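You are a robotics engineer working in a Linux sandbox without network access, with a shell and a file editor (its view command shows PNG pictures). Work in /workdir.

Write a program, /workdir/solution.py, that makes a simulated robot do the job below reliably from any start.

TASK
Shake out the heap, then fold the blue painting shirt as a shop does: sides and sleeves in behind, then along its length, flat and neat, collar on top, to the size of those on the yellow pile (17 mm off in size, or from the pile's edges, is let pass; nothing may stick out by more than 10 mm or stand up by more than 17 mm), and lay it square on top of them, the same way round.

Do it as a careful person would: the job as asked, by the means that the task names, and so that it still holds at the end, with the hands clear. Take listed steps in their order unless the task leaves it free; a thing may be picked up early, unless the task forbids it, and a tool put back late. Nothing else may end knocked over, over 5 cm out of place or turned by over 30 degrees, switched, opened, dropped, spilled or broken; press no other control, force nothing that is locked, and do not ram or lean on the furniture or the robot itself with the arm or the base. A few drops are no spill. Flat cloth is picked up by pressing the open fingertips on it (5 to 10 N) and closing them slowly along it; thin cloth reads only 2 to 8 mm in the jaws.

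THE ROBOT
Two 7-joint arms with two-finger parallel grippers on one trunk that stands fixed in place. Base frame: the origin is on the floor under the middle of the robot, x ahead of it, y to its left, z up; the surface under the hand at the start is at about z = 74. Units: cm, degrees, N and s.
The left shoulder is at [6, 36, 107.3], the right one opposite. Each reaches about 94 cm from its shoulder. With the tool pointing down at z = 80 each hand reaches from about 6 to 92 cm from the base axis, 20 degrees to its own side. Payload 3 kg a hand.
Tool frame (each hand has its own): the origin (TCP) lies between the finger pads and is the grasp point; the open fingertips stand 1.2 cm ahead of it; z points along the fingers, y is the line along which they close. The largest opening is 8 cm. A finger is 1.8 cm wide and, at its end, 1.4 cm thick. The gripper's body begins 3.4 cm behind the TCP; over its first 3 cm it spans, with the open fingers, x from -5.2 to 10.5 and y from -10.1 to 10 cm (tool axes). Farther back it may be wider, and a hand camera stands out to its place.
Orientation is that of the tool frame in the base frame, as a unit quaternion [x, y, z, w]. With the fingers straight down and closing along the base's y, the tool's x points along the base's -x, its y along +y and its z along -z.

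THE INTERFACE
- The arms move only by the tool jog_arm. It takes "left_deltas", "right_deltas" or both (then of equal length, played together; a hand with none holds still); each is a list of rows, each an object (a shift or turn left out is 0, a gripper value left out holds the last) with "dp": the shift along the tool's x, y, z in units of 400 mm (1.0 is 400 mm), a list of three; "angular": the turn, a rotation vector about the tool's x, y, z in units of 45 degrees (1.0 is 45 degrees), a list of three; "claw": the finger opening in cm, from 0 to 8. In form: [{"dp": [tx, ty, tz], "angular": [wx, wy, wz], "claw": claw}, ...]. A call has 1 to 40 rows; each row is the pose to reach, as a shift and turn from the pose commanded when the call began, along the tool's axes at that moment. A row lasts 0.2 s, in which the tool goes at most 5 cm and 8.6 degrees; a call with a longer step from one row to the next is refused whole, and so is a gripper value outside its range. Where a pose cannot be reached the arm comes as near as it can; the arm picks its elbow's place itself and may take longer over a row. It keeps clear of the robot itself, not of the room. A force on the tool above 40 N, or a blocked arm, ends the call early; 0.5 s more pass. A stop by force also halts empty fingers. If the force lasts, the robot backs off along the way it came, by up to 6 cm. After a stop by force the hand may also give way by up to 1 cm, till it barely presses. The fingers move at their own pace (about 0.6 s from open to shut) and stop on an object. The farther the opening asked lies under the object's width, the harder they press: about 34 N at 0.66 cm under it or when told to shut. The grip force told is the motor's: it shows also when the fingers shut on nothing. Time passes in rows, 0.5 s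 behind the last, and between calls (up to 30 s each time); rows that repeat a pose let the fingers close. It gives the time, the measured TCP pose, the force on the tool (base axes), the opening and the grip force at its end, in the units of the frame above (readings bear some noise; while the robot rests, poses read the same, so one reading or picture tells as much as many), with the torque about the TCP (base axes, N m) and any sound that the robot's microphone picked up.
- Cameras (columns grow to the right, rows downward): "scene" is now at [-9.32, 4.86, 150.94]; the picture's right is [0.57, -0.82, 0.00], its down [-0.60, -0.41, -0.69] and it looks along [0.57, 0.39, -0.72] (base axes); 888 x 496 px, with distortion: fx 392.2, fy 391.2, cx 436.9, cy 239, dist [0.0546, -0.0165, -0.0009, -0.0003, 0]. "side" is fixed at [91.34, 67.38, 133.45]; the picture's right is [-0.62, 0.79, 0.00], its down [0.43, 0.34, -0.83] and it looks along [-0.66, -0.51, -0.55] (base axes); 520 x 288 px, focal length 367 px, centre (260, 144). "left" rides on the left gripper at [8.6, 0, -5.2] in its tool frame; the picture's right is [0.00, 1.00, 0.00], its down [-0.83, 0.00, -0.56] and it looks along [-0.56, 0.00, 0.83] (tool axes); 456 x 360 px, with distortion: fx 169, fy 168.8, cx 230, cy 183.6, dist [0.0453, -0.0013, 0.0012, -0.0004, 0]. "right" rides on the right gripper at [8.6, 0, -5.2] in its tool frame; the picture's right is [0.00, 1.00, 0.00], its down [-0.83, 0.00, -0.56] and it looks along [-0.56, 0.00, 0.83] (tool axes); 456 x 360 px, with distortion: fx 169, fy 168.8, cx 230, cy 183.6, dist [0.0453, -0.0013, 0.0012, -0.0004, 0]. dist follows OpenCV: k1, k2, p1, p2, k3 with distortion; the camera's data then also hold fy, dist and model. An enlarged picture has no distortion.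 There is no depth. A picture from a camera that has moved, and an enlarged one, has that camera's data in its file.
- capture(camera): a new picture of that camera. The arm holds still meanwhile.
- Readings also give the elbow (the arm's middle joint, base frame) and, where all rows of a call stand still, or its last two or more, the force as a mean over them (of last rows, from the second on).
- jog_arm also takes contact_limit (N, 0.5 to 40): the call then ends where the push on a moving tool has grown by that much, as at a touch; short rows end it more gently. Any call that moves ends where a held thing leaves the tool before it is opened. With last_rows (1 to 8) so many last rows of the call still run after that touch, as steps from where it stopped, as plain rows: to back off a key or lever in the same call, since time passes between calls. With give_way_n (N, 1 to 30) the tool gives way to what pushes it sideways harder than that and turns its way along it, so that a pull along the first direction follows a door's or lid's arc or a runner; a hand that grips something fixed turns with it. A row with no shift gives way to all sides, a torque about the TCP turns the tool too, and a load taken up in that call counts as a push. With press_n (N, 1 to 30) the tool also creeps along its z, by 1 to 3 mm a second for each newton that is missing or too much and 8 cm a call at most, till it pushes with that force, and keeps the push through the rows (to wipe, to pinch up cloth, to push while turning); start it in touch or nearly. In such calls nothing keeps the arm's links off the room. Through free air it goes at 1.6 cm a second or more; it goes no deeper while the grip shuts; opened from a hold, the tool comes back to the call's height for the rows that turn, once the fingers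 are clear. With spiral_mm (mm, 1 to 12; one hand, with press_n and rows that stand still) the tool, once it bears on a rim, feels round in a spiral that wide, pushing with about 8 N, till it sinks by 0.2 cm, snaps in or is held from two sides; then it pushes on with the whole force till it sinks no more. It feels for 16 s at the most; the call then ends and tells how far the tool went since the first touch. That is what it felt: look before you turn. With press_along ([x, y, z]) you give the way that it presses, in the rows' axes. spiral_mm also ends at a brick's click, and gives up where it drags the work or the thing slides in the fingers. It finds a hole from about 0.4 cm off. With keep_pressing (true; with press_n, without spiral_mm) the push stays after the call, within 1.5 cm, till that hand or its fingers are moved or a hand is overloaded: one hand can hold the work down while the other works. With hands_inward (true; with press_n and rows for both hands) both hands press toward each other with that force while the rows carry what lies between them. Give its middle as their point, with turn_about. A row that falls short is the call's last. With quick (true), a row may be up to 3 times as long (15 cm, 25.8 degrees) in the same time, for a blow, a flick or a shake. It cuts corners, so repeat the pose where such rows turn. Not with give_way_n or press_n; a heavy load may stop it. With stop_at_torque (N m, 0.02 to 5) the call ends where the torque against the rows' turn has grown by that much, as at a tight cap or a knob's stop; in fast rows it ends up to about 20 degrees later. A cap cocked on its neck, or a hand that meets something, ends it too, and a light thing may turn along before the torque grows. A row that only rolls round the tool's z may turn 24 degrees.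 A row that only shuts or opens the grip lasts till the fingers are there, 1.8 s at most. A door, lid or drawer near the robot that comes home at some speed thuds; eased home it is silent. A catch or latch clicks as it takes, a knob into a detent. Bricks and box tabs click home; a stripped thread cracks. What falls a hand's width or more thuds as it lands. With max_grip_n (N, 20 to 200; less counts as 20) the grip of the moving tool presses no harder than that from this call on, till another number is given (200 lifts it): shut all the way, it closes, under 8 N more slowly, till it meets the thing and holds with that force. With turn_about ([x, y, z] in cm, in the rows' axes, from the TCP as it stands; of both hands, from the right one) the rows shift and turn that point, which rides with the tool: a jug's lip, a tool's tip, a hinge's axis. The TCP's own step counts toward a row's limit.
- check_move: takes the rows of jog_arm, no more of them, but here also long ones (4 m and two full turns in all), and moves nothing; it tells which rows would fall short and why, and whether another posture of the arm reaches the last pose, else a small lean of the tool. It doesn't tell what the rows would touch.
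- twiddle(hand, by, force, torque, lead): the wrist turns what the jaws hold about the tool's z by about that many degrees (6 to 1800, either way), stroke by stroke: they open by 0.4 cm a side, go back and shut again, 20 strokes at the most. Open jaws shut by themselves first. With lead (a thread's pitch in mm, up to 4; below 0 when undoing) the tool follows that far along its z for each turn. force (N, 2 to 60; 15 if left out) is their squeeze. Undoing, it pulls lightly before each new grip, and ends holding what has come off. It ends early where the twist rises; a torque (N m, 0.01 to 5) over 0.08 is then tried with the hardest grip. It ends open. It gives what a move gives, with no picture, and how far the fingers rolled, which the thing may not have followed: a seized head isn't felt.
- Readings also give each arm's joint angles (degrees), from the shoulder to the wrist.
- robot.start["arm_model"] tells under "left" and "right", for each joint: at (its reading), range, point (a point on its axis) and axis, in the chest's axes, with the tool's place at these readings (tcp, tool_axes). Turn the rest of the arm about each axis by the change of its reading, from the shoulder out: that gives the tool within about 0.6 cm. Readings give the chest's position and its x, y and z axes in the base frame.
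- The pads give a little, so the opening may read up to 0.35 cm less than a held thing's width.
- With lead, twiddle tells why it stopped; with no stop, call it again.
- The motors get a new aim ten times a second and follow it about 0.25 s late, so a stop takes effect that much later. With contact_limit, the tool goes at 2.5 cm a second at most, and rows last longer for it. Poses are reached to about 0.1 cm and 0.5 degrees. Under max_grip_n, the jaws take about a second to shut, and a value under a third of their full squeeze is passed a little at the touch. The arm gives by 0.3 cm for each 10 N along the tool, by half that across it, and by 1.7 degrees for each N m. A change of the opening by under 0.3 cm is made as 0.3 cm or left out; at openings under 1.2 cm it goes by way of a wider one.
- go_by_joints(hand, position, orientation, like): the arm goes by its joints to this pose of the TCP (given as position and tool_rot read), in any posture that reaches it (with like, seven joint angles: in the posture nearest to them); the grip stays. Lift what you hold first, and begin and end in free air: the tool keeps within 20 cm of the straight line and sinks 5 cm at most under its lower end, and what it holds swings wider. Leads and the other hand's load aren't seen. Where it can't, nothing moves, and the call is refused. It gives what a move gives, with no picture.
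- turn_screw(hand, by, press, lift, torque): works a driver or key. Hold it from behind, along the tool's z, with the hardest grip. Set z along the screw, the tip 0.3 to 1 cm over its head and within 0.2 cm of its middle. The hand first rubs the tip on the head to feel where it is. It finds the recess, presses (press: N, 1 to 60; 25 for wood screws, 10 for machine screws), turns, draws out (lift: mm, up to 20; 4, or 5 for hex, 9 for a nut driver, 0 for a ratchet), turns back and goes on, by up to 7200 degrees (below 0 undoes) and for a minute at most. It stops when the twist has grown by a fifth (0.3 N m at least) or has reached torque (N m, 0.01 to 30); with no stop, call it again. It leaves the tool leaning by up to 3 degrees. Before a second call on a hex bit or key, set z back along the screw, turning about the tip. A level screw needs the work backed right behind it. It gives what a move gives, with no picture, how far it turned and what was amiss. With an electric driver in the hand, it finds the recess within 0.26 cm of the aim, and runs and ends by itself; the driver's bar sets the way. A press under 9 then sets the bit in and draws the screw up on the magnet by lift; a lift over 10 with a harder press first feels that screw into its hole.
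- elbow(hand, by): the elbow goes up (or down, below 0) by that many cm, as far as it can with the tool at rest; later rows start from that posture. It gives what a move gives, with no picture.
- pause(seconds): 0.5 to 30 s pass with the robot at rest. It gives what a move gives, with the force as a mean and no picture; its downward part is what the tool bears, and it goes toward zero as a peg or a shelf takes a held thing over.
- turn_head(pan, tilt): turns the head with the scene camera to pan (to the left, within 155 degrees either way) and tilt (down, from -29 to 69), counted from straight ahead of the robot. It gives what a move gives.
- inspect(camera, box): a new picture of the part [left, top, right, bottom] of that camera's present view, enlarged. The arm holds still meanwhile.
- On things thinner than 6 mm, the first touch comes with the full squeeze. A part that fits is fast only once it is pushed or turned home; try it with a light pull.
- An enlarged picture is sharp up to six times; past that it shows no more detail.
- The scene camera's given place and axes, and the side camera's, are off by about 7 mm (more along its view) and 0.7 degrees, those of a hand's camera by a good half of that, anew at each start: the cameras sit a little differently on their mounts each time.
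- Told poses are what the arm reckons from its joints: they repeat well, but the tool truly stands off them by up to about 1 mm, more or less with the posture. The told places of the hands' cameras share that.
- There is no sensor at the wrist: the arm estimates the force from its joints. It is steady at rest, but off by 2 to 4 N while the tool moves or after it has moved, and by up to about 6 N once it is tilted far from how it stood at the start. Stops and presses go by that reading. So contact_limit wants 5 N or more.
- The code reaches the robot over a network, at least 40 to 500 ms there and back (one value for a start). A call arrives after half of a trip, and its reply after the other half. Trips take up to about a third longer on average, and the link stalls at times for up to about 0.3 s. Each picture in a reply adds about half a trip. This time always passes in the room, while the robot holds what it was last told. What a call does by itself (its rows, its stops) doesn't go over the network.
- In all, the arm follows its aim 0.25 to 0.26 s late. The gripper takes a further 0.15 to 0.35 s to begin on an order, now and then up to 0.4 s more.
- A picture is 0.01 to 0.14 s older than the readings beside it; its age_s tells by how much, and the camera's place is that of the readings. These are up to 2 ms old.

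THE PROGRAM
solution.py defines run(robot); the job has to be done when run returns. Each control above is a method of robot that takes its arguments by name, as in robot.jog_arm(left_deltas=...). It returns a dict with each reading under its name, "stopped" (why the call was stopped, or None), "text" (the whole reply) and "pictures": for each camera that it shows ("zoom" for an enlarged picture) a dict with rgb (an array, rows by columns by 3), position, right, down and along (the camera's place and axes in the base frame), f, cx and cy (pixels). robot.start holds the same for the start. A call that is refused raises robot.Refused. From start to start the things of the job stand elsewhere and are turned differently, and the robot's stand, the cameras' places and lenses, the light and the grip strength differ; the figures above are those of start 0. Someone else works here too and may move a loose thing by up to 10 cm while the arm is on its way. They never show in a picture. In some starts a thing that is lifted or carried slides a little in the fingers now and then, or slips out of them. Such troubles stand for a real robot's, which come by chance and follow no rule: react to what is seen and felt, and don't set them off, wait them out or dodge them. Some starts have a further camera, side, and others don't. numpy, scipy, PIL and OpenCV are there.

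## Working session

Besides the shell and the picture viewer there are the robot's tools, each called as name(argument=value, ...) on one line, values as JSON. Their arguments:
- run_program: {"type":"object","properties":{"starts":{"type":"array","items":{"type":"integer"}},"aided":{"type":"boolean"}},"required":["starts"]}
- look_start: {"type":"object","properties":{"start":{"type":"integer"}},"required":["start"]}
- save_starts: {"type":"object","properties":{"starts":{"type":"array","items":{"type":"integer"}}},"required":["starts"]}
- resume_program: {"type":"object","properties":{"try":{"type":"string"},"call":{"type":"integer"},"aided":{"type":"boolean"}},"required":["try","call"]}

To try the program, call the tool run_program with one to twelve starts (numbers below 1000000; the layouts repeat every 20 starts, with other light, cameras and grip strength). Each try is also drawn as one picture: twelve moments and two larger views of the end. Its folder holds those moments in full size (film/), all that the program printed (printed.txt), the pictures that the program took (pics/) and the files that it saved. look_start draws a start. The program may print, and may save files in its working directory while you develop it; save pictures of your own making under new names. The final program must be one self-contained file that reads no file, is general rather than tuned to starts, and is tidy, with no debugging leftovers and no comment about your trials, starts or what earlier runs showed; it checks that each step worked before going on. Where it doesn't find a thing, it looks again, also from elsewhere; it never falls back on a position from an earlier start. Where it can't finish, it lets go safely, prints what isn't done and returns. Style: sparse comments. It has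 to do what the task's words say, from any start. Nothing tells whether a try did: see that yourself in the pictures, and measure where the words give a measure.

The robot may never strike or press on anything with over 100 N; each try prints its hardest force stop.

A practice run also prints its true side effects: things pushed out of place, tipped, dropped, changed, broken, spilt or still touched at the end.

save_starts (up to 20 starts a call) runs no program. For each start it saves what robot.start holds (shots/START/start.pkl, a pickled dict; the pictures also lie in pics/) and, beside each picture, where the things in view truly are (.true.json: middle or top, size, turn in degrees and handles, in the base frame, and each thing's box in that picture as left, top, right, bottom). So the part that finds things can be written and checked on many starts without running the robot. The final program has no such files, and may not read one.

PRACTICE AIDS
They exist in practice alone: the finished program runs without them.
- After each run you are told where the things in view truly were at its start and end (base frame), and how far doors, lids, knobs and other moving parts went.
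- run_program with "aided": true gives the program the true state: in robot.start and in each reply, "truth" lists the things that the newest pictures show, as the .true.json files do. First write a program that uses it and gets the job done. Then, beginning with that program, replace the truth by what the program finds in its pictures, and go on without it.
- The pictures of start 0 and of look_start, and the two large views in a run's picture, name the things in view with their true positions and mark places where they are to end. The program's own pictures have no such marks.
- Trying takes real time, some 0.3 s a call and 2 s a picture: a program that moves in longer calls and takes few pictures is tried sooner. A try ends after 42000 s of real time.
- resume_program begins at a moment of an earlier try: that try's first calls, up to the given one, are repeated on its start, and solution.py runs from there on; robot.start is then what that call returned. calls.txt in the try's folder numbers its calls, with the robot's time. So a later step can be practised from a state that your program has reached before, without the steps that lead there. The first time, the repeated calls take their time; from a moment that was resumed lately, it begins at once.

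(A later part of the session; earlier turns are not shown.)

```bash
cd /workdir/src; cat d_job.py
```

```text
# ---------------------------------------------------------------- the job

class Job:
    def __init__(self, robot):
        self.robot = robot
        self.arms = Arms(robot)
        self.camera_error = np.zeros(2)
        self.front = self.pile = None

    # ---- room around the hands

    def surface(self, point, margin=0.0):
        return self.pile.top if self.pile and self.pile.distance(point) < margin else TABLE

    def clearance(self, pose):
        return min(point[2] - self.surface(point, 0.3) for point in pose[:3] + attitude(pose).apply(HAND_HULL))

    def carry(self, hand, point, height, yaw, lean=(0, 0)):
        """A pose for the closed hand, leaning as far as reach needs and high enough to touch nothing."""
        for extra in range(0, 70, 3):
            pose = tips_at(point, height, yaw, lean + extra * unit(outward(hand, point)))
            if stretch(hand, pose) < 70.2:
                break
        return shifted(pose, up=max(0, 0.5 - self.clearance(pose)))

    def grips(self, hand, point, yaw, opening, tilt=0, twists=(0, -15, 15, -30, 30)):
        """Poses that pinch at a point, best first; the hand tilts only about the line it closes along."""
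        found = []
        for twist in twists:
            for limit, lean in product((70.7, 71.4), sorted(range(-34, 28), key=lambda lean: abs(lean - tilt))):
                pose = tips_at(point, self.surface(point) + 0.3, yaw + twist, lean * unit(yaw + twist), opening)
                if stretch(hand, pose) < limit and self.clearance(pose) > 0:
                    found.append((abs(twist) + abs(lean - tilt) + 15 * limit, pose))
                    break
        return [pose for _, pose in sorted(found, key=lambda option: option[0])]

    def descend(self, plans, gap=0.7):
        """Brings the open hands down on the grips of the first plan that is in reach; returns its rest."""
        for grips, rest in plans:
            low = {hand: pose - np.r_[attitude(pose).apply([0, 0, gap]), 0, 0, 0, 0] for hand, pose in grips.items()}
            # The right hand gets under the left forearm before that comes down.
            high = {hand: shifted(pose, up=24 if hand == 'left' and len(low) > 1 else 7) for hand, pose in low.items()}
            for hand, pose in high.items():
                while stretch(hand, pose) > 71:
                    pose[:2] -= unit(outward(hand, pose))
            if self.arms.reaches([high, low, grips, *rest]):
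                self.arms.move(high, low)
                return rest
        raise Setback('the hands cannot reach the next grip')

    def withdraw(self):
        """Takes the empty hands up and out of each other's way."""
        left, right = (self.arms.pose[hand] for hand in HANDS)
        key = {'left': shifted(left, up=max(0, 96 - left[2]), opening=8)}
        if norm(right[:3] - PARK[:3]) > 3:
            key['right'] = shifted(right, (PARK[:2] - right[:2]) / 4, max(0, 88 - right[2]), 8)
        while stretch('left', key['left']) > 70.5:
            key['left'][:2] -= unit(outward('left', left))
        return key

    # ---- looking

    def look(self, point, height=48, yaw=0):
        """An enlarged picture by the left hand from above a point, with the right hand parked."""
        pose = np.r_[point, TABLE + height, yaw, -19 * unit(yaw), 8].astype(float)
        pose[:3] -= attitude(pose).apply(HAND_CAMERA)
        while stretch('left', pose) > 70:
            pose[:2] -= 0.5 * unit(outward('left', pose))
        self.arms.move(self.withdraw(), {'left': pose, 'right': PARK}, exact=False)
        self.arms.settle('right', PARK)
        self.arms.settle('left', pose)
        return self.corrected(self.robot.inspect(camera='left', box=[88, 8, 372, 232])['pictures']['zoom'])

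    def corrected(self, picture):
        shift = self.camera_error @ [picture['right'], picture['down']]
        return dict(picture, position=np.asarray(picture['position']) + shift)

    def survey(self):
        """Finds the table's edge, the offset of the hand camera and the pile."""
        self.robot.turn_head(pan=28, tilt=40)
        turned, straight = (self.look(WORK_AREA - (3, 0), yaw=yaw) for yaw in (-180, 0))
        heaps = [find_cloth(picture, 'blue', find_table_front(straight), TABLE + 2) for picture in (turned, straight)]
        if all(heaps) and norm(heaps[0].centre - heaps[1].centre) < 2.5:
            error = (heaps[0].centre - heaps[1].centre) / 2
            self.camera_error = np.linalg.solve(np.array([straight['right'], straight['down']])[:, :2].T, error)
        self.front = find_table_front(self.corrected(straight))
        self.see_pile()

    def see_pile(self):
        top = self.pile.top if self.pile else TABLE + 4
        centre = self.pile.centre if self.pile else None
        for _ in range(3):
            if centre is None:
                centre = self.search('yellow', top)
            picture = self.look(centre, 36)
            shape = find_cloth(picture, 'yellow', self.front, top - 2)
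            centre = shape and shape.centre
            if shape and not shape.cut_off:
                top = self.pile.top if self.pile else self.feel_height(centre)
                self.pile = Pile(find_cloth(picture, 'yellow', self.front, top - 2) or shape, top)
                return
        raise Setback('the yellow pile is not in view')

    def feel_height(self, point):
        above = shifted(self.carry('left', point, TABLE + 10, 0), opening=3)
        self.arms.move({'left': above})
        with suppress(Setback):
            self.arms.jog({'left': [shifted(above, up=-down) for down in np.arange(0.3, 9.5, 0.3)]}, contact_limit=7)
        return TABLE + 10 - (above[2] - self.arms.pose['left'][2])

    def search(self, colour, height=TABLE + 0.3):
        """The rough place of a cloth from wide pictures, taken from elsewhere if need be."""
        for point in (None, WORK_AREA - (0, 25), WORK_AREA + (5, 20)):
            if point is not None:
                self.look(point)
            for camera in ('left', 'scene'):
                shape = find_cloth(self.robot.capture(camera=camera)['pictures'][camera], colour, self.front, height)
                if shape:
                    return (shape.points.min(0) + shape.points.max(0)) / 2
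        raise Setback(f'the {colour} cloth is not in view')

    def see_shirt(self, point=WORK_AREA):
        for _ in range(3):
            shirt = find_cloth(self.look(point), 'blue', self.front)
            if shirt and not shirt.cut_off:
                break
            point = self.search('blue')
        if not shirt:
            raise Setback('the blue shirt is not in view')
        return shirt

    # ---- shaking out

    def pick(self, hand, tip, inward, gap=1.2):
        point = tip + 1.5 * unit(inward)
        yaw = easy_yaw(hand, point, inward + 90)
        # Close to the shoulder an upright hand would be in line with the forearm.
        tilt = np.clip(2.5 * (43 - norm(point - SHOULDER[hand][:2])), 0, 22)
        tilt *= -np.sign(unit(yaw) @ unit(outward(hand, point)))
        grips = self.grips(hand, point, yaw, 5.5, tilt, (0, -25, 25, -50, 50, -80, 80))
        self.descend((({hand: grip}, []) for grip in grips), gap)
        self.arms.pinch([hand])

    def trail(self, watch):
        """Shakes the shirt by the left hand and drags it out, so that its farthest tip trails behind."""
        start, end = np.array([self.front + 7.5, 24]), np.array([self.front + 29, 71])
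        while self.pile.distance(start) < 9:
            start[1] += 1
        left = self.arms.pose['left']
        self.arms.move({'left': shifted(left, up=14)}, {'left': tips_at(start, TABLE + 57, 0, (15, 0))},
                       holding=['left'])
        self.arms.shake(['left'], 12, 3)
        keys = [{'left': tips_at(start + (end - start) * part, TABLE + height, 0), 'step': 4}
                for part, height in ((0.03, 51), (0.5, 24), (1, 3))]
        if watch:
            keys[-1]['right'] = np.r_[start + (2, -4), TABLE + 26, 55, 0, 0, 8]
        self.arms.move(*keys, holding=['left'])
        return end

    def trailing_tip(self):
        for _ in range(2):
            held = self.arms.pose['left']
            shirt = find_cloth(self.robot.capture(camera='right')['pictures']['right'], 'blue', self.front)
            if not shirt:
                return None
            tip, inward = shirt.tip(lambda points: (points - held[:2]) @ unit(heading(held[:2] - shirt.centre) + 180), 0)
            if tip[0] > self.front + 2.5:
                return tip, inward
            self.arms.move({'left': shifted(held, (6, 0))}, holding=['left'])
        return None

    def shake_out(self, tip, inward, is_corner):
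        """Gets the shirt by two opposite ends, shakes it and lays it down; returns where these ends lie."""
        for _ in range(4):
            self.pick('left', tip, inward, gap=1.2 if is_corner else 2)
            end = self.trail(watch=is_corner)
            found = is_corner and self.trailing_tip()
            if found and norm(found[0] - end) > 43 and norm(found[0] - SHOULDER['right'][:2]) < 81:
                self.pick('right', *found)
                return self.lay_diagonal()
            self.arms.release({'left': np.zeros(2)})
            tip, inward = self.see_shirt(WORK_AREA + (-3, 5)).tip(lambda points: norm(points - end), self.front)
            is_corner = True
        raise Setback('the shirt stays bunched')

    def lay_diagonal(self):
        span = norm(self.arms.pose['left'][:2] - self.arms.pose['right'][:2]) - 3.5
        end = np.array([self.front + 3.5, 27])

        def hold(point, height, way=84):
            return {'right': self.carry('right', point, TABLE + height, 55, 12 * unit(55)),
                    'left': self.carry('left', point + span * unit(way), TABLE + height, 0)}

        self.arms.move(hold(end + (8, -1), 14, 70), hold(end + (14, -4), 42), holding=HANDS)
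        self.arms.shake(HANDS, 12, 2)
        self.arms.move(hold(end + (27, -4), 34, 88), dict(hold(end, 2), step=3.5), holding=HANDS)
        self.arms.release({hand: np.zeros(2) for hand in HANDS})
        return end, end + span * unit(84)

    def hem_corner(self, shirt, collar, ends):
        """On the shirt as laid by its ends, the tip that is most likely a corner of the hem."""
        way = heading(ends[1] - ends[0])
        apex = shirt.farthest(unit(way - 90))
        if (apex - ends[0]) @ unit(way - 90) > 34:
            goal = apex
        elif collar:
            goal = max(ends, key=lambda end: norm(end - collar.middle))
        else:
            goal = min(ends, key=lambda end: norm(end - apex))
        return shirt.tip(lambda points: points @ unit(heading(goal - shirt.centre)) - 0.3 * norm(points - goal), self.front)

    # ---- laying out by the shoulders

    def shoulder_hold(self, span, point, height, way, apart=8, lean=(0, 0)):
        return {'right': self.carry('right', point, TABLE + height, way, apart * unit(way) + lean),
                'left': self.carry('left', point + span * unit(way), TABLE + height, way - 180, -apart * unit(way))}

    def shoulder_plans(self, collar, right_near):
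        right, left = sorted(collar.grips, key=lambda point: norm(point - right_near))
        way = near(heading(left - right), 100)
        show = np.array([self.front + 19.5, 25])
        rest = [self.shoulder_hold(collar.span, right, 8, way + np.clip(82 - way, -15, 15)),
                self.shoulder_hold(collar.span, (right + show) / 2, 27, (way + 2 * 82) / 3),
                self.shoulder_hold(collar.span, show, 47, 82)]
        return [({'right': r, 'left': l}, rest) for tilt in (6, 18)
                for r in self.grips('right', right, way, 4, tilt)[:3]
                for l in self.grips('left', left, way - 180, 4, tilt)[:1]]

    def take_shoulders(self, plans):
        """Holds the shirt up by its shoulders and shakes it; tells whether its front faces the robot."""
        rest = self.descend(plans)
        self.arms.pinch(HANDS)
        self.arms.move(*rest, holding=HANDS)
        self.arms.shake(HANDS, 10, 2)
        picture = self.robot.capture(camera='scene')['pictures']['scene']
        left, right = (self.arms.pose[hand][:3] for hand in HANDS)
        chest = project(picture, np.array([left, right, right - (0, 0, 36), left - (0, 0, 36)]))
        inside = cv2.fillConvexPoly(np.zeros(picture['rgb'].shape[:2], np.uint8), chest.astype(np.int32), 1) > 0
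        colours = balanced(np.log(picture['rgb'].astype(np.float32) + 8), ~inside)
        return count_spots(ndi.binary_dilation(inside, iterations=8) & (colours[..., 2] - colours[..., 0] > 0.45)) >= 4

    def turn_round(self, span):
        """Lays the shirt down crosswise, so that the hands can swap shoulders; returns the far one's place."""
        for y in np.arange(22, 34, 0.5):
            x = min(self.front + 4.5, SHOULDER['right'][0] + np.sqrt(82.5 ** 2 - (y + 36) ** 2) - span)
            end = np.array([max(x, self.front + 2), y])
            if min(self.pile.distance(end + (along, 0)) for along in range(0, 26, 3)) > 6:
                break
        for way, lean in product((0, 10), (30, 45)):
            keys = [self.shoulder_hold(span, end + (0, back), height, way + turn, 8, lean * tilt * unit(80))
                    for back, height, turn, tilt in ((20, 38, 15, 1), (15, 19, 0, 1), (0, 2, 0, 0.3))]
            if self.arms.reaches(keys):
                self.arms.move(*keys, holding=HANDS)
                self.arms.release({hand: np.zeros(2) for hand in HANDS})
                return end + span * unit(way)
        raise Setback('the shirt cannot be turned round')

    def lay_flat(self, span):
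        """Draws the shirt face up over the table's edge, then by the neck until the hem is on the table."""
        y = np.clip(self.pile.hull[:, 0, 1].max() + 5, 22, 29)
        end = np.array([SHOULDER['right'][0] + np.sqrt(84 ** 2 - (y + 36) ** 2), y])
        start = np.array([self.front - 5.5, y + 2.5])
        course = ((start, 45), (start, 31), (start + (end - start) * 0.65, 9), (end, 1.8))
        self.arms.move(*(dict(self.shoulder_hold(span, point, height, 87, 12), step=4) for point, height in course),
                       holding=HANDS)
        self.arms.release({hand: np.zeros(2) for hand in HANDS}, rise=5)
        for _ in range(3):
            shirt = self.see_shirt(WORK_AREA - (0, 4))
            collar = find_collar(shirt, 0, 16)
            if not collar or abs(near(collar.facing, 0)) > 30:
                raise Setback('the shirt does not lie flat')
            if shirt.points[:, 0].min() > self.front + 1:
                return shirt, collar
            on_table = collar.middle[0] - self.front
            self.tug(collar.back - 1.5 * unit(collar.facing), max(2 * self.pile.length + 2.5 - on_table, 4))
        raise Setback('the hem hangs over the edge')

    def tug(self, point, distance):
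        self.descend(({'left': grip}, []) for grip in self.grips('left', point, -90, 4))
        self.arms.pinch(['left'])
        self.arms.move(*(dict(left=self.carry('left', point + (distance * part, 0), TABLE + height, -90), step=2.5)
                         for part, height in ((0.2, 1.5), (0.8, 1.5), (1, 0.7))), holding=['left'])
        self.arms.release({'left': np.zeros(2)}, rise=6)

    # ---- folding

    def fold_behind(self, shirt, line, side, heights, swings, goal=None):
        """Lifts the shirt along a line from hem to shoulder and lays it again with the outer part under it."""
        way = heading(line[1] - line[0])
        along, inward = unit(way), unit(way - 90 * side)
        hem, shoulder = (shirt.rim(np.mean(line, axis=0), sign * along) - 1.5 * sign * along for sign in (-1, 1))
        span = norm(shoulder - hem) + 0.4
        end, end_way = goal or (hem - 0.8 * inward, way)
        back = unit(end_way - 90 * side)

        def hold(point, way, lifts, swings, twist, lean, roll=0):
            right = point + (2.2 + swings[0]) * back
            left = point + span * unit(way) + (1.7 + swings[1]) * back
            left += (right - left) * (1 - span / np.hypot(norm(left - right), lifts[1] - lifts[0]))
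            return {'right': self.carry('right', right, TABLE + lifts[0], way + twist,
                                        lean * unit(way + twist) + roll * back),
                    'left': self.carry('left', left, TABLE + lifts[1], way)}

        def plans():
            for right, left, roll in product(self.grips('right', hem, way, 5, 8, (0, 15, 30))[:3],
                                             self.grips('left', shoulder, way, 4, 0, (0, -15))[:1], (15, 15 - 30 * side)):
                hand = right[3] - way, norm(right[4:6])
                yield {'right': right, 'left': left}, [
                    hold(hem, way, (3, 3), (0.5, 0.5), *hand),
                    hold((hem + end) / 2, (way + end_way) / 2, 0.75 * np.array(heights), np.array(swings) / 2, *hand),
                    hold(end, end_way, heights, swings, *hand, roll),
                    dict(hold(end, end_way, (4, 5), (6, 7), *hand, roll), step=3),
                    dict(hold(end, end_way, (1.2, 1.3), (0, 0), *hand), step=2)]

        rest = self.descend(plans())
        self.arms.pinch(HANDS, 10, slowly=True, creep=inward)
        self.arms.move(*rest, holding=HANDS)
        self.arms.release({'left': -2.5 * back, 'right': -3 * back}, 3.5)

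    def strip_site(self):
        """Hem corner and direction for the first folded edge: clear of the pile, and near the right arm."""
        pile, sites = self.pile, []
        for way, y in product(range(0, 16, 2), np.arange(20, 32, 0.25)):
            along, across = unit(way), unit(way + 90)
            corner = np.array([self.front + 2.2 + pile.width * along[1], y])
            if min(pile.distance(corner + a * along) for a in range(0, 46, 2)) > 1.3:
                hem, middle = (norm(corner + a * along + b * across - SHOULDER['right'][:2])
                               for a, b in ((2, pile.width - 1.5), (pile.length - 2, 2)))
                sites.append((max(hem - 3, middle), way, corner))
        if not sites:
            raise Setback('there is no room beside the pile')
        _, way, corner = min(sites, key=lambda site: site[0])
        return corner, way

    def fold_sides(self, shirt, collar):
        # The strip spreads a little when it is lifted for the last fold.
        width = self.pile.width - 0.6
        way = heading(collar.middle - shirt.centre)
        corners = [shirt.farthest(unit(way + turn)) for turn in (135, -135)]
        hem = np.mean(corners, axis=0)
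        way, length = heading(collar.middle - hem), norm(collar.middle - hem)
        if norm(corners[0] - corners[1]) < 1.5 * width or length < 1.75 * self.pile.length:
            raise Setback('the shirt does not lie flat')
        if count_spots(shirt.plain) < 4:
            raise Setback('the shirt lies face down')
        along, across = unit(way), unit(way + 90)
        corner, site = self.strip_site()
        line = [hem - (width / 2 - 0.3) * across, collar.middle - width / 2 * across]
        self.fold_behind(shirt, line, -1, (14, 23), (18, 25), (corner + 1.5 * unit(site), site))

        shirt = self.see_shirt(corner + 23 * unit(site) + 12 * unit(site + 90))
        point, facing = shirt.side(site - 90)
        along, across = unit(facing + 90), -unit(facing)
        if np.percentile((shirt.points - point) @ across, 0.2) < -1:
            raise Setback('the first side is not folded in')
        point = point + along * ((shirt.centre - point) @ along)
        line = [point - 20 * along + (width - 0.5) * across, point + 20 * along + (width - 0.1) * across]
        self.fold_behind(shirt, line, 1, (13, 18), (13, 15))
        return point + width / 2 * across, facing + 90

    def measure_strip(self, middle, way):
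        """The middle of the line for the last fold, the strip's direction and its width there."""
        shirt = self.see_shirt(middle)
        (a, facing_a), (b, facing_b) = shirt.side(way - 90), shirt.side(way + 90)
        way = (facing_a + facing_b) / 2
        along, across = unit(way), unit(way + 90)
        local = (shirt.outline - (a + b) / 2) @ np.array([along, across]).T
        if not -2.4 < np.ptp(local[:, 1]) - self.pile.width < 1.5:
            raise Setback('the sides are not folded to the size of the pile')
        middle = (a + b) / 2 + (local[:, 0].max() - self.pile.length - 0.9) * along
        a, b = shirt.rim(middle, -across), shirt.rim(middle, across)
        return (a + b) / 2, way, norm(b - a)

    def lay_on_pile(self, middle, way, width):
        """Lifts the strip by its middle and lays it on the pile with the lower half under the collar's half."""
        pile, reach = self.pile, width / 2 - 4.2
        ahead = unit(pile.facing)

        def hold(point, height, way, right, twist, lean, apart):
            across = unit(way + 90)
            return {'right': self.carry('right', point - (right + 0.2) * across, height, way + 90 + twist,
                                        apart[0] * across + lean * unit(way)),
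                    'left': self.carry('left', point + (reach + 0.2) * across, height, way - 90,
                                       -apart[1] * across + lean * unit(way))}

        def plans():
            rights = [(offset, grip) for offset in reach + np.arange(3) for grip in self.grips(
                'right', middle - offset * unit(way + 90), way + 90, 7.2, 15, (0, -10, -20, -35, 15))[:2]]
            for (offset, right), (lean, last) in product(rights, ((25, 35), (25, 22), (15, 10))):
                twist, tilt = right[3] - way - 90, norm(right[4:6])
                apart = (tilt, np.clip(34 - tilt, 8, 24))
                rest = [hold(middle, TABLE + 5, way, offset, twist, 0, apart),
                        hold(middle, pile.top + 25, way, offset, twist, lean / 2, (17, 17))]
                for place, height, tip, step in ((pile.length / 2, 25, lean, 4), (pile.length / 2 + 1.3, 21, lean, 3),
                                                 (-3, 6.5, lean, 3), (2.6 - pile.length / 2, 1.1, last, 2)):
                    key = hold(pile.at(place, 0), pile.top + height, pile.facing, offset, twist / 2, tip, (17, 17))
                    rest.append(dict(key, step=step))
                for left in self.grips('left', middle + reach * unit(way + 90), way - 90, 7.2, apart[1])[:1]:
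                    yield {'right': right, 'left': left}, rest

        rest = self.descend(plans())
        self.arms.pinch(HANDS, 10, slowly=True)
        self.arms.move(*rest[:3], holding=HANDS)
        self.arms.move(*rest[3:], holding=HANDS)
        held = dict(self.arms.pose)
        self.arms.move(*({hand: shifted(held[hand], -back * ahead, up, 3) for hand in HANDS}
                         for back, up in ((0, 0.5), (1.5, 1), (3, 2), (4, 9))))

    def pat(self):
        keys = []
        for place in ((-2, 4.5), (2, 4.5), (6, 4.5), (4.5, 0), (6, -4.5), (2, -4.5), (-2, -4.5), (-8, -4.5), (0, 0), (-8, 4.5)):
            pose = shifted(self.carry('left', self.pile.at(*place), self.pile.top + 1, self.pile.facing), opening=3)
            keys += [{'left': shifted(pose, up=up)} for up in (4, 0, 0, 4)]
        self.arms.move({'left': shifted(keys[0]['left'], up=5)}, *keys)

    def nudge(self, place, side):
        """Pushes a side of the folded shirt in where it hangs over the pile."""
        pile = self.pile
        course = ((4.5, 6, 4.6), (4.5, -0.5, 4), (1.3, -0.5, 1), (1, 0.3, 0.5), (-0.2, 0.3, 0.6), (-0.2, 0.3, 1), (2, 0.5, 2), (3, 6, 4))
        self.arms.move(*({'left': shifted(self.carry('left', pile.at(place, side * (pile.width / 2 + out)), pile.top + up,
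                                                     pile.facing - 90), opening=3), 'step': step} for out, up, step in course))

    def see_result(self):
        """The outline of the folded shirt along and across the pile."""
        pile = self.pile
        shirt = find_cloth(self.look(pile.centre, 36), 'blue', self.front, pile.top + 1)
        if not shirt:
            raise Setback('the shirt is not on the pile')
        return (shirt.outline - pile.centre) @ np.array([unit(pile.facing), unit(pile.facing + 90)]).T

    def square_up(self):
        """Pats the shirt flat and pushes in what hangs over; returns how far its edges lie beyond the pile's."""
        pile = self.pile
        for attempt in range(4):
            outline = self.see_result()
            over = np.r_[outline.max(0), -outline.min(0)] - np.tile([pile.length, pile.width], 2) / 2
            print('over', np.round(over, 1))
            sides = [side for side, beyond in ((1, over[1]), (-1, over[3])) if 0.8 < beyond < 3.2]
            if attempt == 0:
                self.pat()
            elif attempt == 3 or not sides:
                return over
            else:
                for side in sides:
                    bulge = outline[side * outline[:, 1] > np.max(side * outline[:, 1]) - 0.5]
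                    self.nudge(np.clip(np.median(bulge[:, 0]), -8, 8), side)

    # ---- the whole

    def let_go(self):
        """Puts down whatever the hands hold, on the free part of the table."""
        held = [hand for hand in HANDS if self.arms.holds(hand)]
        pose = dict(self.arms.pose)
        free = {hand: shifted(pose[hand], up=max(0, 86 - pose[hand][2]), opening=8) for hand in HANDS if hand not in held}
        if free:
            self.arms.move(free)
        if held and max(pose[hand][2] for hand in held) > self.surface(pose[held[0]], -99) + 5:
            way = np.array([48, 27 if 'right' in held else 45]) - pose[held[-1]][:2]
            away = {'right': PARK} if held == ['left'] else {'left': np.r_[55, 62, 105, 0, 0, 0, 8.]} if held == ['right'] else {}
            self.arms.move(dict(away, **{hand: shifted(pose[hand], up=max(0, 100 - pose[hand][2])) for hand in held}),
                           *({hand: self.carry(hand, pose[hand][:2] + way, TABLE + height, pose[hand][3]) for hand in held}
                             for height in (34, 8)))
        if held:
            self.arms.release({hand: np.zeros(2) for hand in held})

    def work(self):
        ends, right_near = None, None
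        while self.arms.state['time_s'] < TIME_LIMIT:
            try:
                shirt = self.see_shirt()
                collar = find_collar(shirt, 6.3, 7)
                plans = collar and self.shoulder_plans(collar, SHOULDER['right'][:2] if right_near is None else right_near)
                known, ends, right_near = ends, None, None
                if not plans and known:
                    ends = self.shake_out(*self.hem_corner(shirt, collar, known), is_corner=True)
                elif not plans:
                    ends = self.shake_out(*shirt.tip(lambda points: norm(points - shirt.centre), self.front), is_corner=False)
                elif not self.take_shoulders(plans):
                    right_near = self.turn_round(collar.span)
                else:
                    middle, way = self.fold_sides(*self.lay_flat(collar.span))
                    self.see_pile()
                    self.lay_on_pile(*self.measure_strip(middle, way))
                    over = self.square_up()
                    if np.abs(over).max() > 1.7 or np.abs(over[:2] + over[2:]).max() > 1.7:
                        return f'the edges lie {np.round(over, 1)} cm off those of the pile'
                    return None
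            except Setback as setback:
                print(f'Starting again, as {setback}.')
                self.let_go()
        return 'the shirt could not be laid out and folded in time'


def run(robot):
    job = Job(robot)
    try:
        job.survey()
        fault = job.work()
    except (Setback, robot.Refused) as trouble:
        fault = str(trouble)
    if fault:
        with suppress(Setback, robot.Refused):
            job.let_go()
        with suppress(Setback, robot.Refused):
            job.arms.move(job.withdraw())
    print(f'Not done: {fault}.' if fault else 'The folded shirt lies on the pile.')
```

```bash
cd /workdir/src; cat z_dev.py y_all.py y_back.py v.py seq.py tc.py ed.py build.sh; ls /workdir /workdir/runs 2>/dev/null
```

```text
# ================================================================ dev epilogue
import sys as _sys, time as _time, pickle as _pickle, traceback as _tb
_T0 = _time.time()
_plain_run = run


def _where():
    f, names = _sys._getframe(2), []
    while f:
        if f.f_code.co_name not in ('run', 'work', 'jog', 'move', '<genexpr>', '<listcomp>', 'call', '<module>', 'stage', 'reaches') and f.f_globals is globals():
            names.append(f.f_code.co_name)
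        f = f.f_back
    return '/'.join(names[::-1])


class Logged:
    def __init__(self, robot):
        self.r, self.start, self.Refused, self.n = robot, robot.start, robot.Refused, 0

    def __getattr__(self, name):
        def call(**kw):
            tag = _where()
            reply = getattr(self.r, name)(**kw)
            self.n += 1
            if name == 'check_move':
                if 'every row' not in reply['text']:
                    print(f'  #{self.n} CHECK {tag}: ' + reply['text'].replace('\n', ' ')[:260])
                return reply
            if name in ('capture', 'inspect'):
                print(f'  #{self.n} {name} {kw.get("camera")} {tag}')
                for t in reply.get('truth') or []:
                    if 'blue painting' in t['name']:
                        print('     truth', *(f'{k}={t.get(k)}'.replace(' ', '') for k in ('corners', 'own_corners', 'neck', 'top_z')))
                        break
                return reply
            s = f'#{self.n} t={reply["time_s"]:.1f} r={_time.time() - _T0:.0f} {tag if name == "jog_arm" else name}'
            for h in HANDS:
                s += ' | %s %s w%.2f F%s q%s' % (h[0], np.round(reply[h + '_position'], 1).tolist(), reply[h + '_grip_width'],
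                                                 np.round(reply[h + '_contact_force']).astype(int).tolist(),
                                                 np.round(reply[h + '_joint angles']).astype(int)[[2, 4, 5]].tolist())
            print(s.replace(', ', ','), reply['stopped'] or '', flush=True)
            for where, cameras in SNAP.items():
                if name == 'jog_arm' and tag.endswith(where):
                    for camera in cameras:
                        self.r.capture(camera=camera)
                        self.n += 1
                        print(f'  #{self.n} snap {camera}')
            return reply
        return call


def run(robot):
    try:
        stage(Logged(robot))
    except Exception:
        print(_tb.format_exc())


def sideviews(job):
    """Low oblique views of the finished pile."""
    pile = job.pile
    for way in (pile.facing - 90, pile.facing):
        target = np.r_[pile.centre, pile.top]
        for yaw in (way,):
            pose = np.r_[0, 0, 0, yaw, 35 * unit(yaw), 8].astype(float)
            axes = attitude(pose)
            pose[:3] = target - 30 * axes.apply([-0.56, 0, 0.83]) - axes.apply(HAND_CAMERA)
            pose[2] = max(pose[2], pile.top + 9)
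            key = {'left': pose}
            if job.arms.reaches([key]):
                job.arms.move(key, exact=False)
                job.robot.inspect(camera='left', box=[128, 90, 332, 250])


def stereo(job, centre, top):
    for side in (-1, 1):
        pose = np.r_[centre + (-4, 6 * side), top + 30, 0, -15, 0, 8].astype(float)
        pose[:3] -= attitude(pose).apply(HAND_CAMERA)
        job.arms.move(job.withdraw(), {'left': pose, 'right': PARK}, exact=False)
        job.robot.inspect(camera='left', box=[125 - 32 * side, 35, 335 - 32 * side, 205])

SNAP = {'trail': ['scene'], 'lay_flat': ['scene']}
TIME_LIMIT = 250
_find_collar = find_collar


def find_collar(shape, flank, misfit):
    best = _find_collar(shape, flank, misfit)
    loose = _find_collar(shape, 0, 30)
    print('   area %.0f' % (shape.mask.sum() * CELL ** 2), 'collar', best and round(best.misfit, 1), 'loose',
          loose and (round(loose.misfit, 1), np.round(loose.flanks, 1).tolist(), np.round(loose.middle).tolist(), round(loose.facing)))
    return best


def stage(robot):
    global Job
    plain = Job
    jobs = []
    Job = lambda robot: jobs.append(plain(robot)) or jobs[0]
    _plain_run(robot)
    job = jobs[0]
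    p = job.pile
    print('front', job.front, 'err', job.camera_error, 'pile', p.centre, p.facing, p.length, p.width, p.top)
    if p.distance(job.arms.pose['left']) < 12:
        stereo(job, p.centre, p.top + 2)

SNAP = {'fold_behind': ['right'], 'lay_on_pile': ['scene', 'left']}


def stage(robot):
    global count_spots
    count_spots = lambda cloth: 9
    job = Job(robot)
    job.front, job.camera_error = 34.6, np.array([-0.07, 0.07])
    job.see_pile()
    p = job.pile
    print('pile', p.centre, p.facing, p.length, p.width, p.top)
    shirt = job.see_shirt(WORK_AREA - (0, 4))
    collar = find_collar(shirt, 0, 16)
    print('collar', collar.middle, collar.facing, collar.misfit)
    middle, way = job.fold_sides(shirt, collar)
    strip = job.measure_strip(middle, way)
    print('strip', strip)
    job.lay_on_pile(*strip)
    job.see_result()
    print(job.square_up())
    stereo(job, p.centre, p.top + 2)
import sys; sys.path.insert(0,'/workdir/dev')
from vis import load,ortho,montage
import glob,cv2,numpy as np
def P(run,n): return load(glob.glob(f'/workdir/runs/{run}/pics/{n:03d}_*.png')[0])
def O(run,n,z=74.3,box=(28,92,8,68),s=8): return ortho(P(run,n),z,*box,s=s)
from piles import P as PL, corners
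import os
def NS(r): return sorted(int(f[:3]) for f in os.listdir('/workdir/runs/'+r+'/pics') if f.endswith('png'))
def onpile(r,n,z=79,s=16):
    k=int(r.split('start')[1])%20; c=np.round(PL[k]['centre']).astype(int); box=(c[0]-17,c[0]+17,c[1]-17,c[1]+17)
    im=ortho(P(r,n),z,*box,s=s,grid=False); C=corners(PL[k])
    cv2.polylines(im,[np.c_[(box[3]-C[:,1])*s,(box[1]-C[:,0])*s].astype(np.int32)],True,(255,0,255)); return im
from vis import project
from scipy import ndimage as ndi
def hmap(a,b,c,z0,z1,half=15,s=8):
    box=(int(c[0]-half),int(c[0]+half),int(c[1]-half),int(c[1]+half)); zs=np.arange(z0,z1,.1); S=[]
    def hp(p,z):
        g=ortho(p,z,*box,s=s,grid=False).astype(np.float32).sum(2); g=np.log(g+10); return cv2.GaussianBlur(g,(0,0),.7)-cv2.GaussianBlur(g,(0,0),3)
    for z in zs:
        A,B=hp(a,z),hp(b,z); G=lambda x:cv2.GaussianBlur(x,(0,0),4.5)
        S.append(G(A*B)/np.sqrt(G(A*A)*G(B*B)+1e-12))
    S=np.array(S); H=zs[S.argmax(0)]; q=S.max(0)
    im=ortho(a,np.median(H[q>.4]),*box,s=s,grid=False); blue=(im[...,2].astype(int)-im[...,0]>40)
    ok=ndi.binary_erosion(blue,iterations=5)&(q>.3); H=ndi.median_filter(H,5)
    col=cv2.applyColorMap(np.clip((H-z0)/(z1-z0)*255,0,255).astype(np.uint8),cv2.COLORMAP_TURBO)[...,::-1].copy(); col[~ok]=im[~ok]//2
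    col=cv2.resize(col,None,fx=2,fy=2)
    for i in range(16,H.shape[0],24):
        for j in range(16,H.shape[1],24):
            if ok[i,j]: cv2.putText(col,'%.1f'%(H[i,j]-z0),(2*j-12,2*i+4),0,.4,(0,0,0))
    return col,H[ok]
import sys,re,ast
from v import *
def looks(r):
    """(picture number, tag, truth line, notes) for each inspect / capture right"""
    L=open(f'/workdir/runs/{r}/printed.txt').read().split('\n'); files=sorted(f for f in os.listdir(f'/workdir/runs/{r}/pics') if f.endswith('png'))
    ev=[(i,l) for i,l in enumerate(L) if re.match(r'  #\d+ (inspect|capture|snap)',l)]
    files=files[len(files)-len(ev):]; out=[]; 
    for (i,l),f in zip(ev,files):
        t=[x for x in L[:i] if x.startswith('#')]; t=t[-1].split()[1] if t else ''
        out.append((int(f[:3]),l.split(None,1)[1],L[i+1] if 'truth' in L[i+1] else '',t,l.split()[0]))
    return out
def draw(r,e,box=(28,88,12,80),s=5):
    im=O(r,e[0],box=box,s=s)
    m=re.search(r'own_corners=(\S+) neck=(\S+)',e[2])
    if m:
        for p,c,n in zip(ast.literal_eval(m[1])+[ast.literal_eval(m[2])],[(255,0,0)]*2+[(255,255,0)]*2+[(0,255,0)],'HHSSN'):
            cv2.putText(im,n,(int((box[3]-p[1])*s)-4,int((box[1]-p[0])*s)+4),0,.45,c,2)
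    return im
if __name__=='__main__':
    ims=[];lab=[]
    for r in sys.argv[2:]:
        for e in looks(r):
            if re.search(sys.argv[1],e[1]): ims.append(draw(r,e)); lab.append(f'{r[-7:]} p{e[0]} {e[4]} {e[3]} {e[1].split("/")[-1][:8]}')
    montage(ims,6,labels=lab)
from seq import *
g={}; exec(open('/workdir/solution.py').read(),g)
for r in sys.argv[1:]:
    for e in looks(r):
        if 'see_shirt' in e[1]:
            s=g['find_cloth'](P(r,e[0]),'blue',34.8); c=g['find_collar'](s,0,14)
            m=re.search(r'neck=(\S+)',e[2]); n=np.array(ast.literal_eval(m[1]))[:2] if m else np.zeros(2)
            if c: print(r,e[0],'misfit %.1f'%c.misfit,np.round(c.flanks,1),'off %.1f'%np.linalg.norm(c.back-n),np.round(c.grips).tolist())
def sub(f,a,b):
    s=open(f).read(); assert s.count(a)==1,(f,a,s.count(a)); open(f,'w').write(s.replace(a,b))
def between(f,a,b,new):
    s=open(f).read(); i=s.index(a); j=s.index(b,i) if b else len(s); open(f,'w').write(s[:i]+new+s[j:])
#!/bin/bash
cd /workdir/src; cat a_head.py b_vision.py c_motion.py d_job.py "$@" > /workdir/solution.py
/workdir:
dev
pics
runs
shots
solution.py
src
start0

/workdir/runs:
002_start0
003_start0
003_start1
003_start10
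003_start11
003_start2
003_start3
003_start4
003_start5
003_start6
003_start7
003_start8
003_start9
004_start9
005_start9
006_start9
007_start9
008_start9
009_start9
010_start9
011_start9
012_start9
013_start9
014_start9
015_start9
016_start9
017_start9
018_start9
019_start9
020_start9
021_start9
022_start9
023_start0
023_start1
023_start2
023_start4
```

```bash
cd /workdir/src; cat mock2.py; nproc; free -g; python3 -c "import numba" ; python3 -c "import mujoco"; python3 -V; pip list 2>/dev/null
```

```text
import sys, pickle, numpy as np, cv2, os, inspect as insp
from scipy.spatial.transform import Rotation as Rot
sys.path.insert(0,'/workdir/dev')
from kin import Arm
from vis import project
from piles import P as PILES
def U(a): return np.array([np.cos(np.radians(a)),np.sin(np.radians(a))])
def H(v): return np.degrees(np.arctan2(v[1],v[0]))
NECK=[(-5.6,1.2),(-4.7,0),(-3.3,.7),(-1.5,1.15),(1.5,1.15),(3.3,.7),(4.7,0),(5.6,1.2)]
FLAT=[(-15.5,43.5),(-15,18),(-17.5,18),(-16,6),(-13.3,4.6)]+NECK+[(13.3,4.6),(16,6),(17.5,18),(15,18),(15.5,43.5)]
ONCE=[(-15.5,43.5),(-19,25),(-14.5,17.2),(-18.5,19.8),(-24.3,11.7),(-13.3,4.6)]+NECK+[(13.3,4.6),(24.3,11.7)]
AFOLD=[(-15.5,43.5),(-15,18),(-17.5,18),(-16,6),(-13.3,4.6)]+NECK+[(9.2,2.8),(9.2,43.5)]
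STRIP=[(-9.2,43.5),(-9.2,2.8)]+NECK+[(9.2,2.8),(9.2,43.5)]
PACK=[(-8.6,22.3),(-9.2,1)]+NECK+[(9.2,1),(8.6,22.3)]
def place(shape,neck,facing):
    s=np.array(shape,float); return np.array(neck)+s[:,:1]*U(facing-90)-s[:,1:]*U(facing)
SPOTS=[(-6,14),(-2,14),(2,14),(6,14),(6,18),(-3,20),(1,19),(4,25),(-4,27)]
def seg(p,q,n=7): return np.linspace(p,q,n)
class Mock:
    class Refused(Exception): pass
    def __init__(s,k,wrong=False,mirror=False,verbose=False):
        s.start=pickle.load(open(f'/workdir/shots/{k}/start.pkl','rb')); s.t=0; s.k=k; s.v=verbose
        s.arm={h:Arm(h,s.start) for h in ('left','right')}; s.w={'left':8,'right':8}
        s.poly=np.array([(46,30),(50,45),(60,48),(66,40),(60,28)],float); s.spots=[]; s.wrong=wrong; s.mirror=mirror; s.checks=0
        s.err=np.array([.3,-.25,0]); s.warn=[]; s.mingap={}
    def where(s):
        return [f.function for f in insp.stack() if f.filename.endswith('solution.py')]
    def state(s,pics={}):
        d={'stopped':None,'text':'','time_s':round(s.t,1),'pictures':pics}
        for h,a in s.arm.items():
            x,R,P,A=a.fk(a.q)
            d.update({h+'_position':x.tolist(),h+'_tool_rot':Rot.from_matrix(R).as_quat().tolist(),h+'_contact_force':[0,0,0],h+'_grip_width':s.w[h],h+'_finger_force':0,h+'_joint angles':np.degrees(a.q).round(1).tolist(),h+'_elbow':P[3].tolist()})
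        return d
    def gap(s):
        pts=[];rad=[]
        for a in s.arm.values():
            x,R,P,A=a.fk(a.q); z=R[:,2]; F=x-21*z; W=F+(P[5]-F)-A[5]*((P[5]-F)@A[5]); E=P[3]-A[3]*((P[3]-P[1])@A[3])
            parts=[(seg(P[1],E),7),(seg(E,W),6.5),(seg(W,F,3),5.5),(seg(F-5*z,x-12*z),5),(seg(x-6.5*z-R[:,1]*7,x-6.5*z+R[:,1]*7),3.2),(seg(x-6*z,x-6*z+R[:,0]*8.5,3),2)]
            pts.append(np.vstack([p for p,_ in parts])); rad.append(np.concatenate([[r]*len(p) for p,r in parts]))
        return (np.linalg.norm(pts[0][:,None]-pts[1][None],axis=2)-rad[0][:,None]-rad[1][None]).min()
    def play(s,rows,quick=False,long=False):
        n=len(next(iter(rows.values()))); assert 1<=n<=40 and all(len(r)==n for r in rows.values()),n
        o={h:s.arm[h].fk(s.arm[h].q)[:2] for h in rows}; last={h:(np.zeros(3),Rot.identity()) for h in rows}; worst={}; gap=99
        for i in range(n):
            for h,r in rows.items():
                a=s.arm[h]; dp=np.array(r[i].get('dp',[0,0,0]))*40; dr=Rot.from_rotvec(np.array(r[i].get('angular',[0,0,0]))*np.pi/4)
                m=3 if quick else 1
                if not long: assert np.linalg.norm(dp-last[h][0])<=5*m and np.degrees((last[h][1].inv()*dr).magnitude())<=8.6*m,(h,i,dp,last[h][0])
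                last[h]=(dp,dr); tgt=(o[h][0]+o[h][1]@dp,Rot.from_matrix(o[h][1])*dr)
                a.q,e,an=a.path(*tgt,2) if long else a.ik(*tgt,it=25)
                if e>.3 or an>1.5: worst[h]=max(worst.get(h,(0,)),(round(float(e),1),round(float(an),1),i,np.degrees(a.q).round().tolist()))
                if 'claw' in r[i] and not long: assert 0<=r[i]['claw']<=8; s.w[h]=max(r[i]['claw'],.4)
            gap=min(gap,s.gap())
        return n,worst,gap
    def jog_arm(s,left_deltas=None,right_deltas=None,quick=False,**kw):
        rows={h:r for h,r in (('left',left_deltas),('right',right_deltas)) if r}; was=dict(s.w)
        before={h:np.array(s.state()[h+'_position'][:2]) for h in s.arm}
        if 'feel_height' in s.where() and 'contact_limit' in kw: rows={'left':rows['left'][:19]}
        n,worst,gap=s.play(rows,quick); wh=s.where(); tag='/'.join(w for w in wh[::-1] if w not in('run','work','jog','move'))
        if worst: s.warn.append(f'SHORT {tag} {worst}')
        if gap<2: s.warn.append(f'GAP {tag} {gap:.1f}')
        s.t+=(.45 if 'press_n' in kw else .2)*n+.7+('press_n' in kw)*1.3
        st=s.state(); L,R=np.array(st['left_position'][:2]),np.array(st['right_position'][:2])
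        if s.v: print(f'{s.t:6.1f} {tag:45s} n={n} gap={gap:.0f}',np.round(st['left_position'],1),np.round(st['right_position'],1))
        if 'trail' in wh and st['left_position'][2]<80: s.poly=np.array([L+(3,-2),L+(-3,2),(40,36),(43,26),(52,32)]); s.spots=[]
        if any(was[h]<1 and s.w[h]>1 for h in s.w):
            L,R=before['left'],before['right']
            if 'lay_diagonal' in wh:
                a=H(L-R); f=a-38.6-90; s.poly=place(ONCE,(0,0),f); s.poly+=R-2*U(a)-s.poly[-1]
                if s.mirror: d=(s.poly-(L+R)/2)@U(a); s.poly=s.poly-2*d[:,None]*U(a); s.mirror=False
            elif 'turn_round' in wh or ('lay_flat' in wh and 'tug' not in wh):
                f=H(L-R)-90; s.neck=((L+R)/2+4.9*U(f),f); s.set(FLAT,'lay_flat' in wh); s.wrong=False
            elif 'tug' in wh: s.neck=(L+2.7*U(s.neck[1]),s.neck[1]); s.set(FLAT,True)
            elif 'fold_behind' in wh:
                f=H(L-R); first=not hasattr(s,'first'); s.first=1
                s.neck=(L+3.7*U(f)+(7.5 if first else -7.5)*U(f+90),f); s.set(AFOLD if first else STRIP,True)
            elif 'lay_on_pile' in wh:
                f=H(L-R)-90; s.neck=((L+R)/2+20.3*U(f),f); s.poly=place(PACK,*s.neck); s.spots=[]; s.z=79.2
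        return st
    z=74.3
    def set(s,shape,spots):
        s.poly=place(shape,*s.neck); s.poly[:,0]=np.maximum(s.poly[:,0],34.2); s.spots=place(SPOTS,*s.neck) if spots else []
    def check_move(s,left_deltas=None,right_deltas=None):
        rows={h:r for h,r in (('left',left_deltas),('right',right_deltas)) if r}; q={h:a.q.copy() for h,a in s.arm.items()}
        n,worst,gap=s.play(rows,long=True); s.checks+=1
        for h in q: s.arm[h].q=q[h]
        if worst or gap<-3: s.warn.append(f'check {s.where()[2]} {worst} gap {gap:.1f}')
        return {'text':'short' if worst or gap<-3 else 'every row is in reach'}
    def turn_head(s,**k): s.t+=1; return s.state()
    def go_by_joints(s,hand,position,orientation,like=None):
        a=s.arm[hand]; a.q,e,an=a.ik(np.array(position),Rot.from_quat(orientation),np.radians(like),it=60); s.t+=2.5; s.warn.append('untwist '+hand); return s.state()
    def shot(s,camera,box=None):
        p=dict(s.start['pictures'][camera]); p={k:(np.array(v,float) if k in('position','right','down','along') else v) for k,v in p.items()}; true=p
        if camera in s.arm:
            x,R,_,_=s.arm[camera].fk(s.arm[camera].q)
            p.update(position=x+R@[8.6,0,-5.2],right=R@[0,1,0],down=R@[-.8275,0,-.5615],along=R@[-.5615,0,.8275])
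            if box:
                m=456/(box[2]-box[0]); p.pop('dist'); p.pop('fy'); p.update(f=169*m,cx=(230-box[0])*m,cy=(183.6-box[1])*m)
            true=dict(p,position=p['position']+s.err[0]*p['right']+s.err[1]*p['down'])
        im=np.full_like(p['rgb'],160)
        def fill(pts,z,c): 
            pts=np.array(pts,float); pts=np.vstack([np.linspace(a,b,8) for a,b in zip(pts,np.roll(pts,-1,0))])
            if pts.shape[1]==2: pts=np.c_[pts,np.full(len(pts),z)]
            cv2.fillPoly(im,[(project(true,pts)*16).astype(np.int32)],c,cv2.LINE_AA,4)
        ring=np.array([U(a) for a in range(0,360,45)])
        if camera in s.arm: fill([(34.5,-20),(34.5,95),(25,95),(25,-20)],74,(150,100,50))
        t=PILES[s.k]; f=t['yaw']+90; n=np.array(t['centre'][:2])+11.15*U(f)
        fill(place(PACK,n,f),76.2,(220,180,60))
        for q in place(SPOTS[:7],n,f): fill(q+ring*.9,78.2,(230,230,230))
        if 'take_shoulders' in s.where():
            st=s.state(); L,R=np.array(st['left_position']),np.array(st['right_position']); v=(L-R)/np.linalg.norm(L-R)
            fill([L+3*v,R-3*v,R-3*v-[0,0,40],L+3*v-[0,0,40]],0,(25,60,120))
            if not s.wrong:
                for u,d in SPOTS: fill([(L+R)/2+(u+a)*v-[0,0,d-4+b] for a,b in ring],0,(150,150,60))
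        else:
            fill(s.poly,s.z,(75,125,195))
            for q in s.spots: fill(q+ring*.8,s.z,(230,220,100))
        p['rgb']=im; s.t+=.3; s.last=im
        return p
    def capture(s,camera): return s.state({camera:s.shot(camera)})
    def inspect(s,camera,box): return s.state({'zoom':s.shot(camera,box)})
if __name__=='__main__':
    g={}; exec(compile(open('/workdir/solution.py').read(),'solution.py','exec'),g)
    os.makedirs('/tmp/mock',exist_ok=True); os.chdir('/tmp/mock')
    for k in sys.argv[2:]:
        m=Mock(int(k),'w' in sys.argv[1],'m' in sys.argv[1],'v' in sys.argv[1]); print('== start',k); g['run'](m)
        print('   time',round(m.t),'checks',m.checks); [print('   ',w[:230]) for w in [w for w in m.warn if "g" in sys.argv[1] or not w.startswith("GAP")][:12]]
2
               total        used        free      shared  buff/cache   available
Mem:               3           0           3           0           0           3
Swap:              0           0           0
Python 3.13.15Traceback (most recent call last):
  File "<string>", line 1, in <module>
    import numba
ModuleNotFoundError: No module named 'numba'
```

```bash
cd /workdir/src; ./build.sh; python3 seq.py 'inspect.*see_shirt|capture right' 023_start0 023_start1; cp /workdir/dev/v.jpg /workdir/dev/v1.jpg; python3 seq.py 'inspect.*see_shirt|capture right' 023_start2 023_start4
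```

```text
(no output)
```

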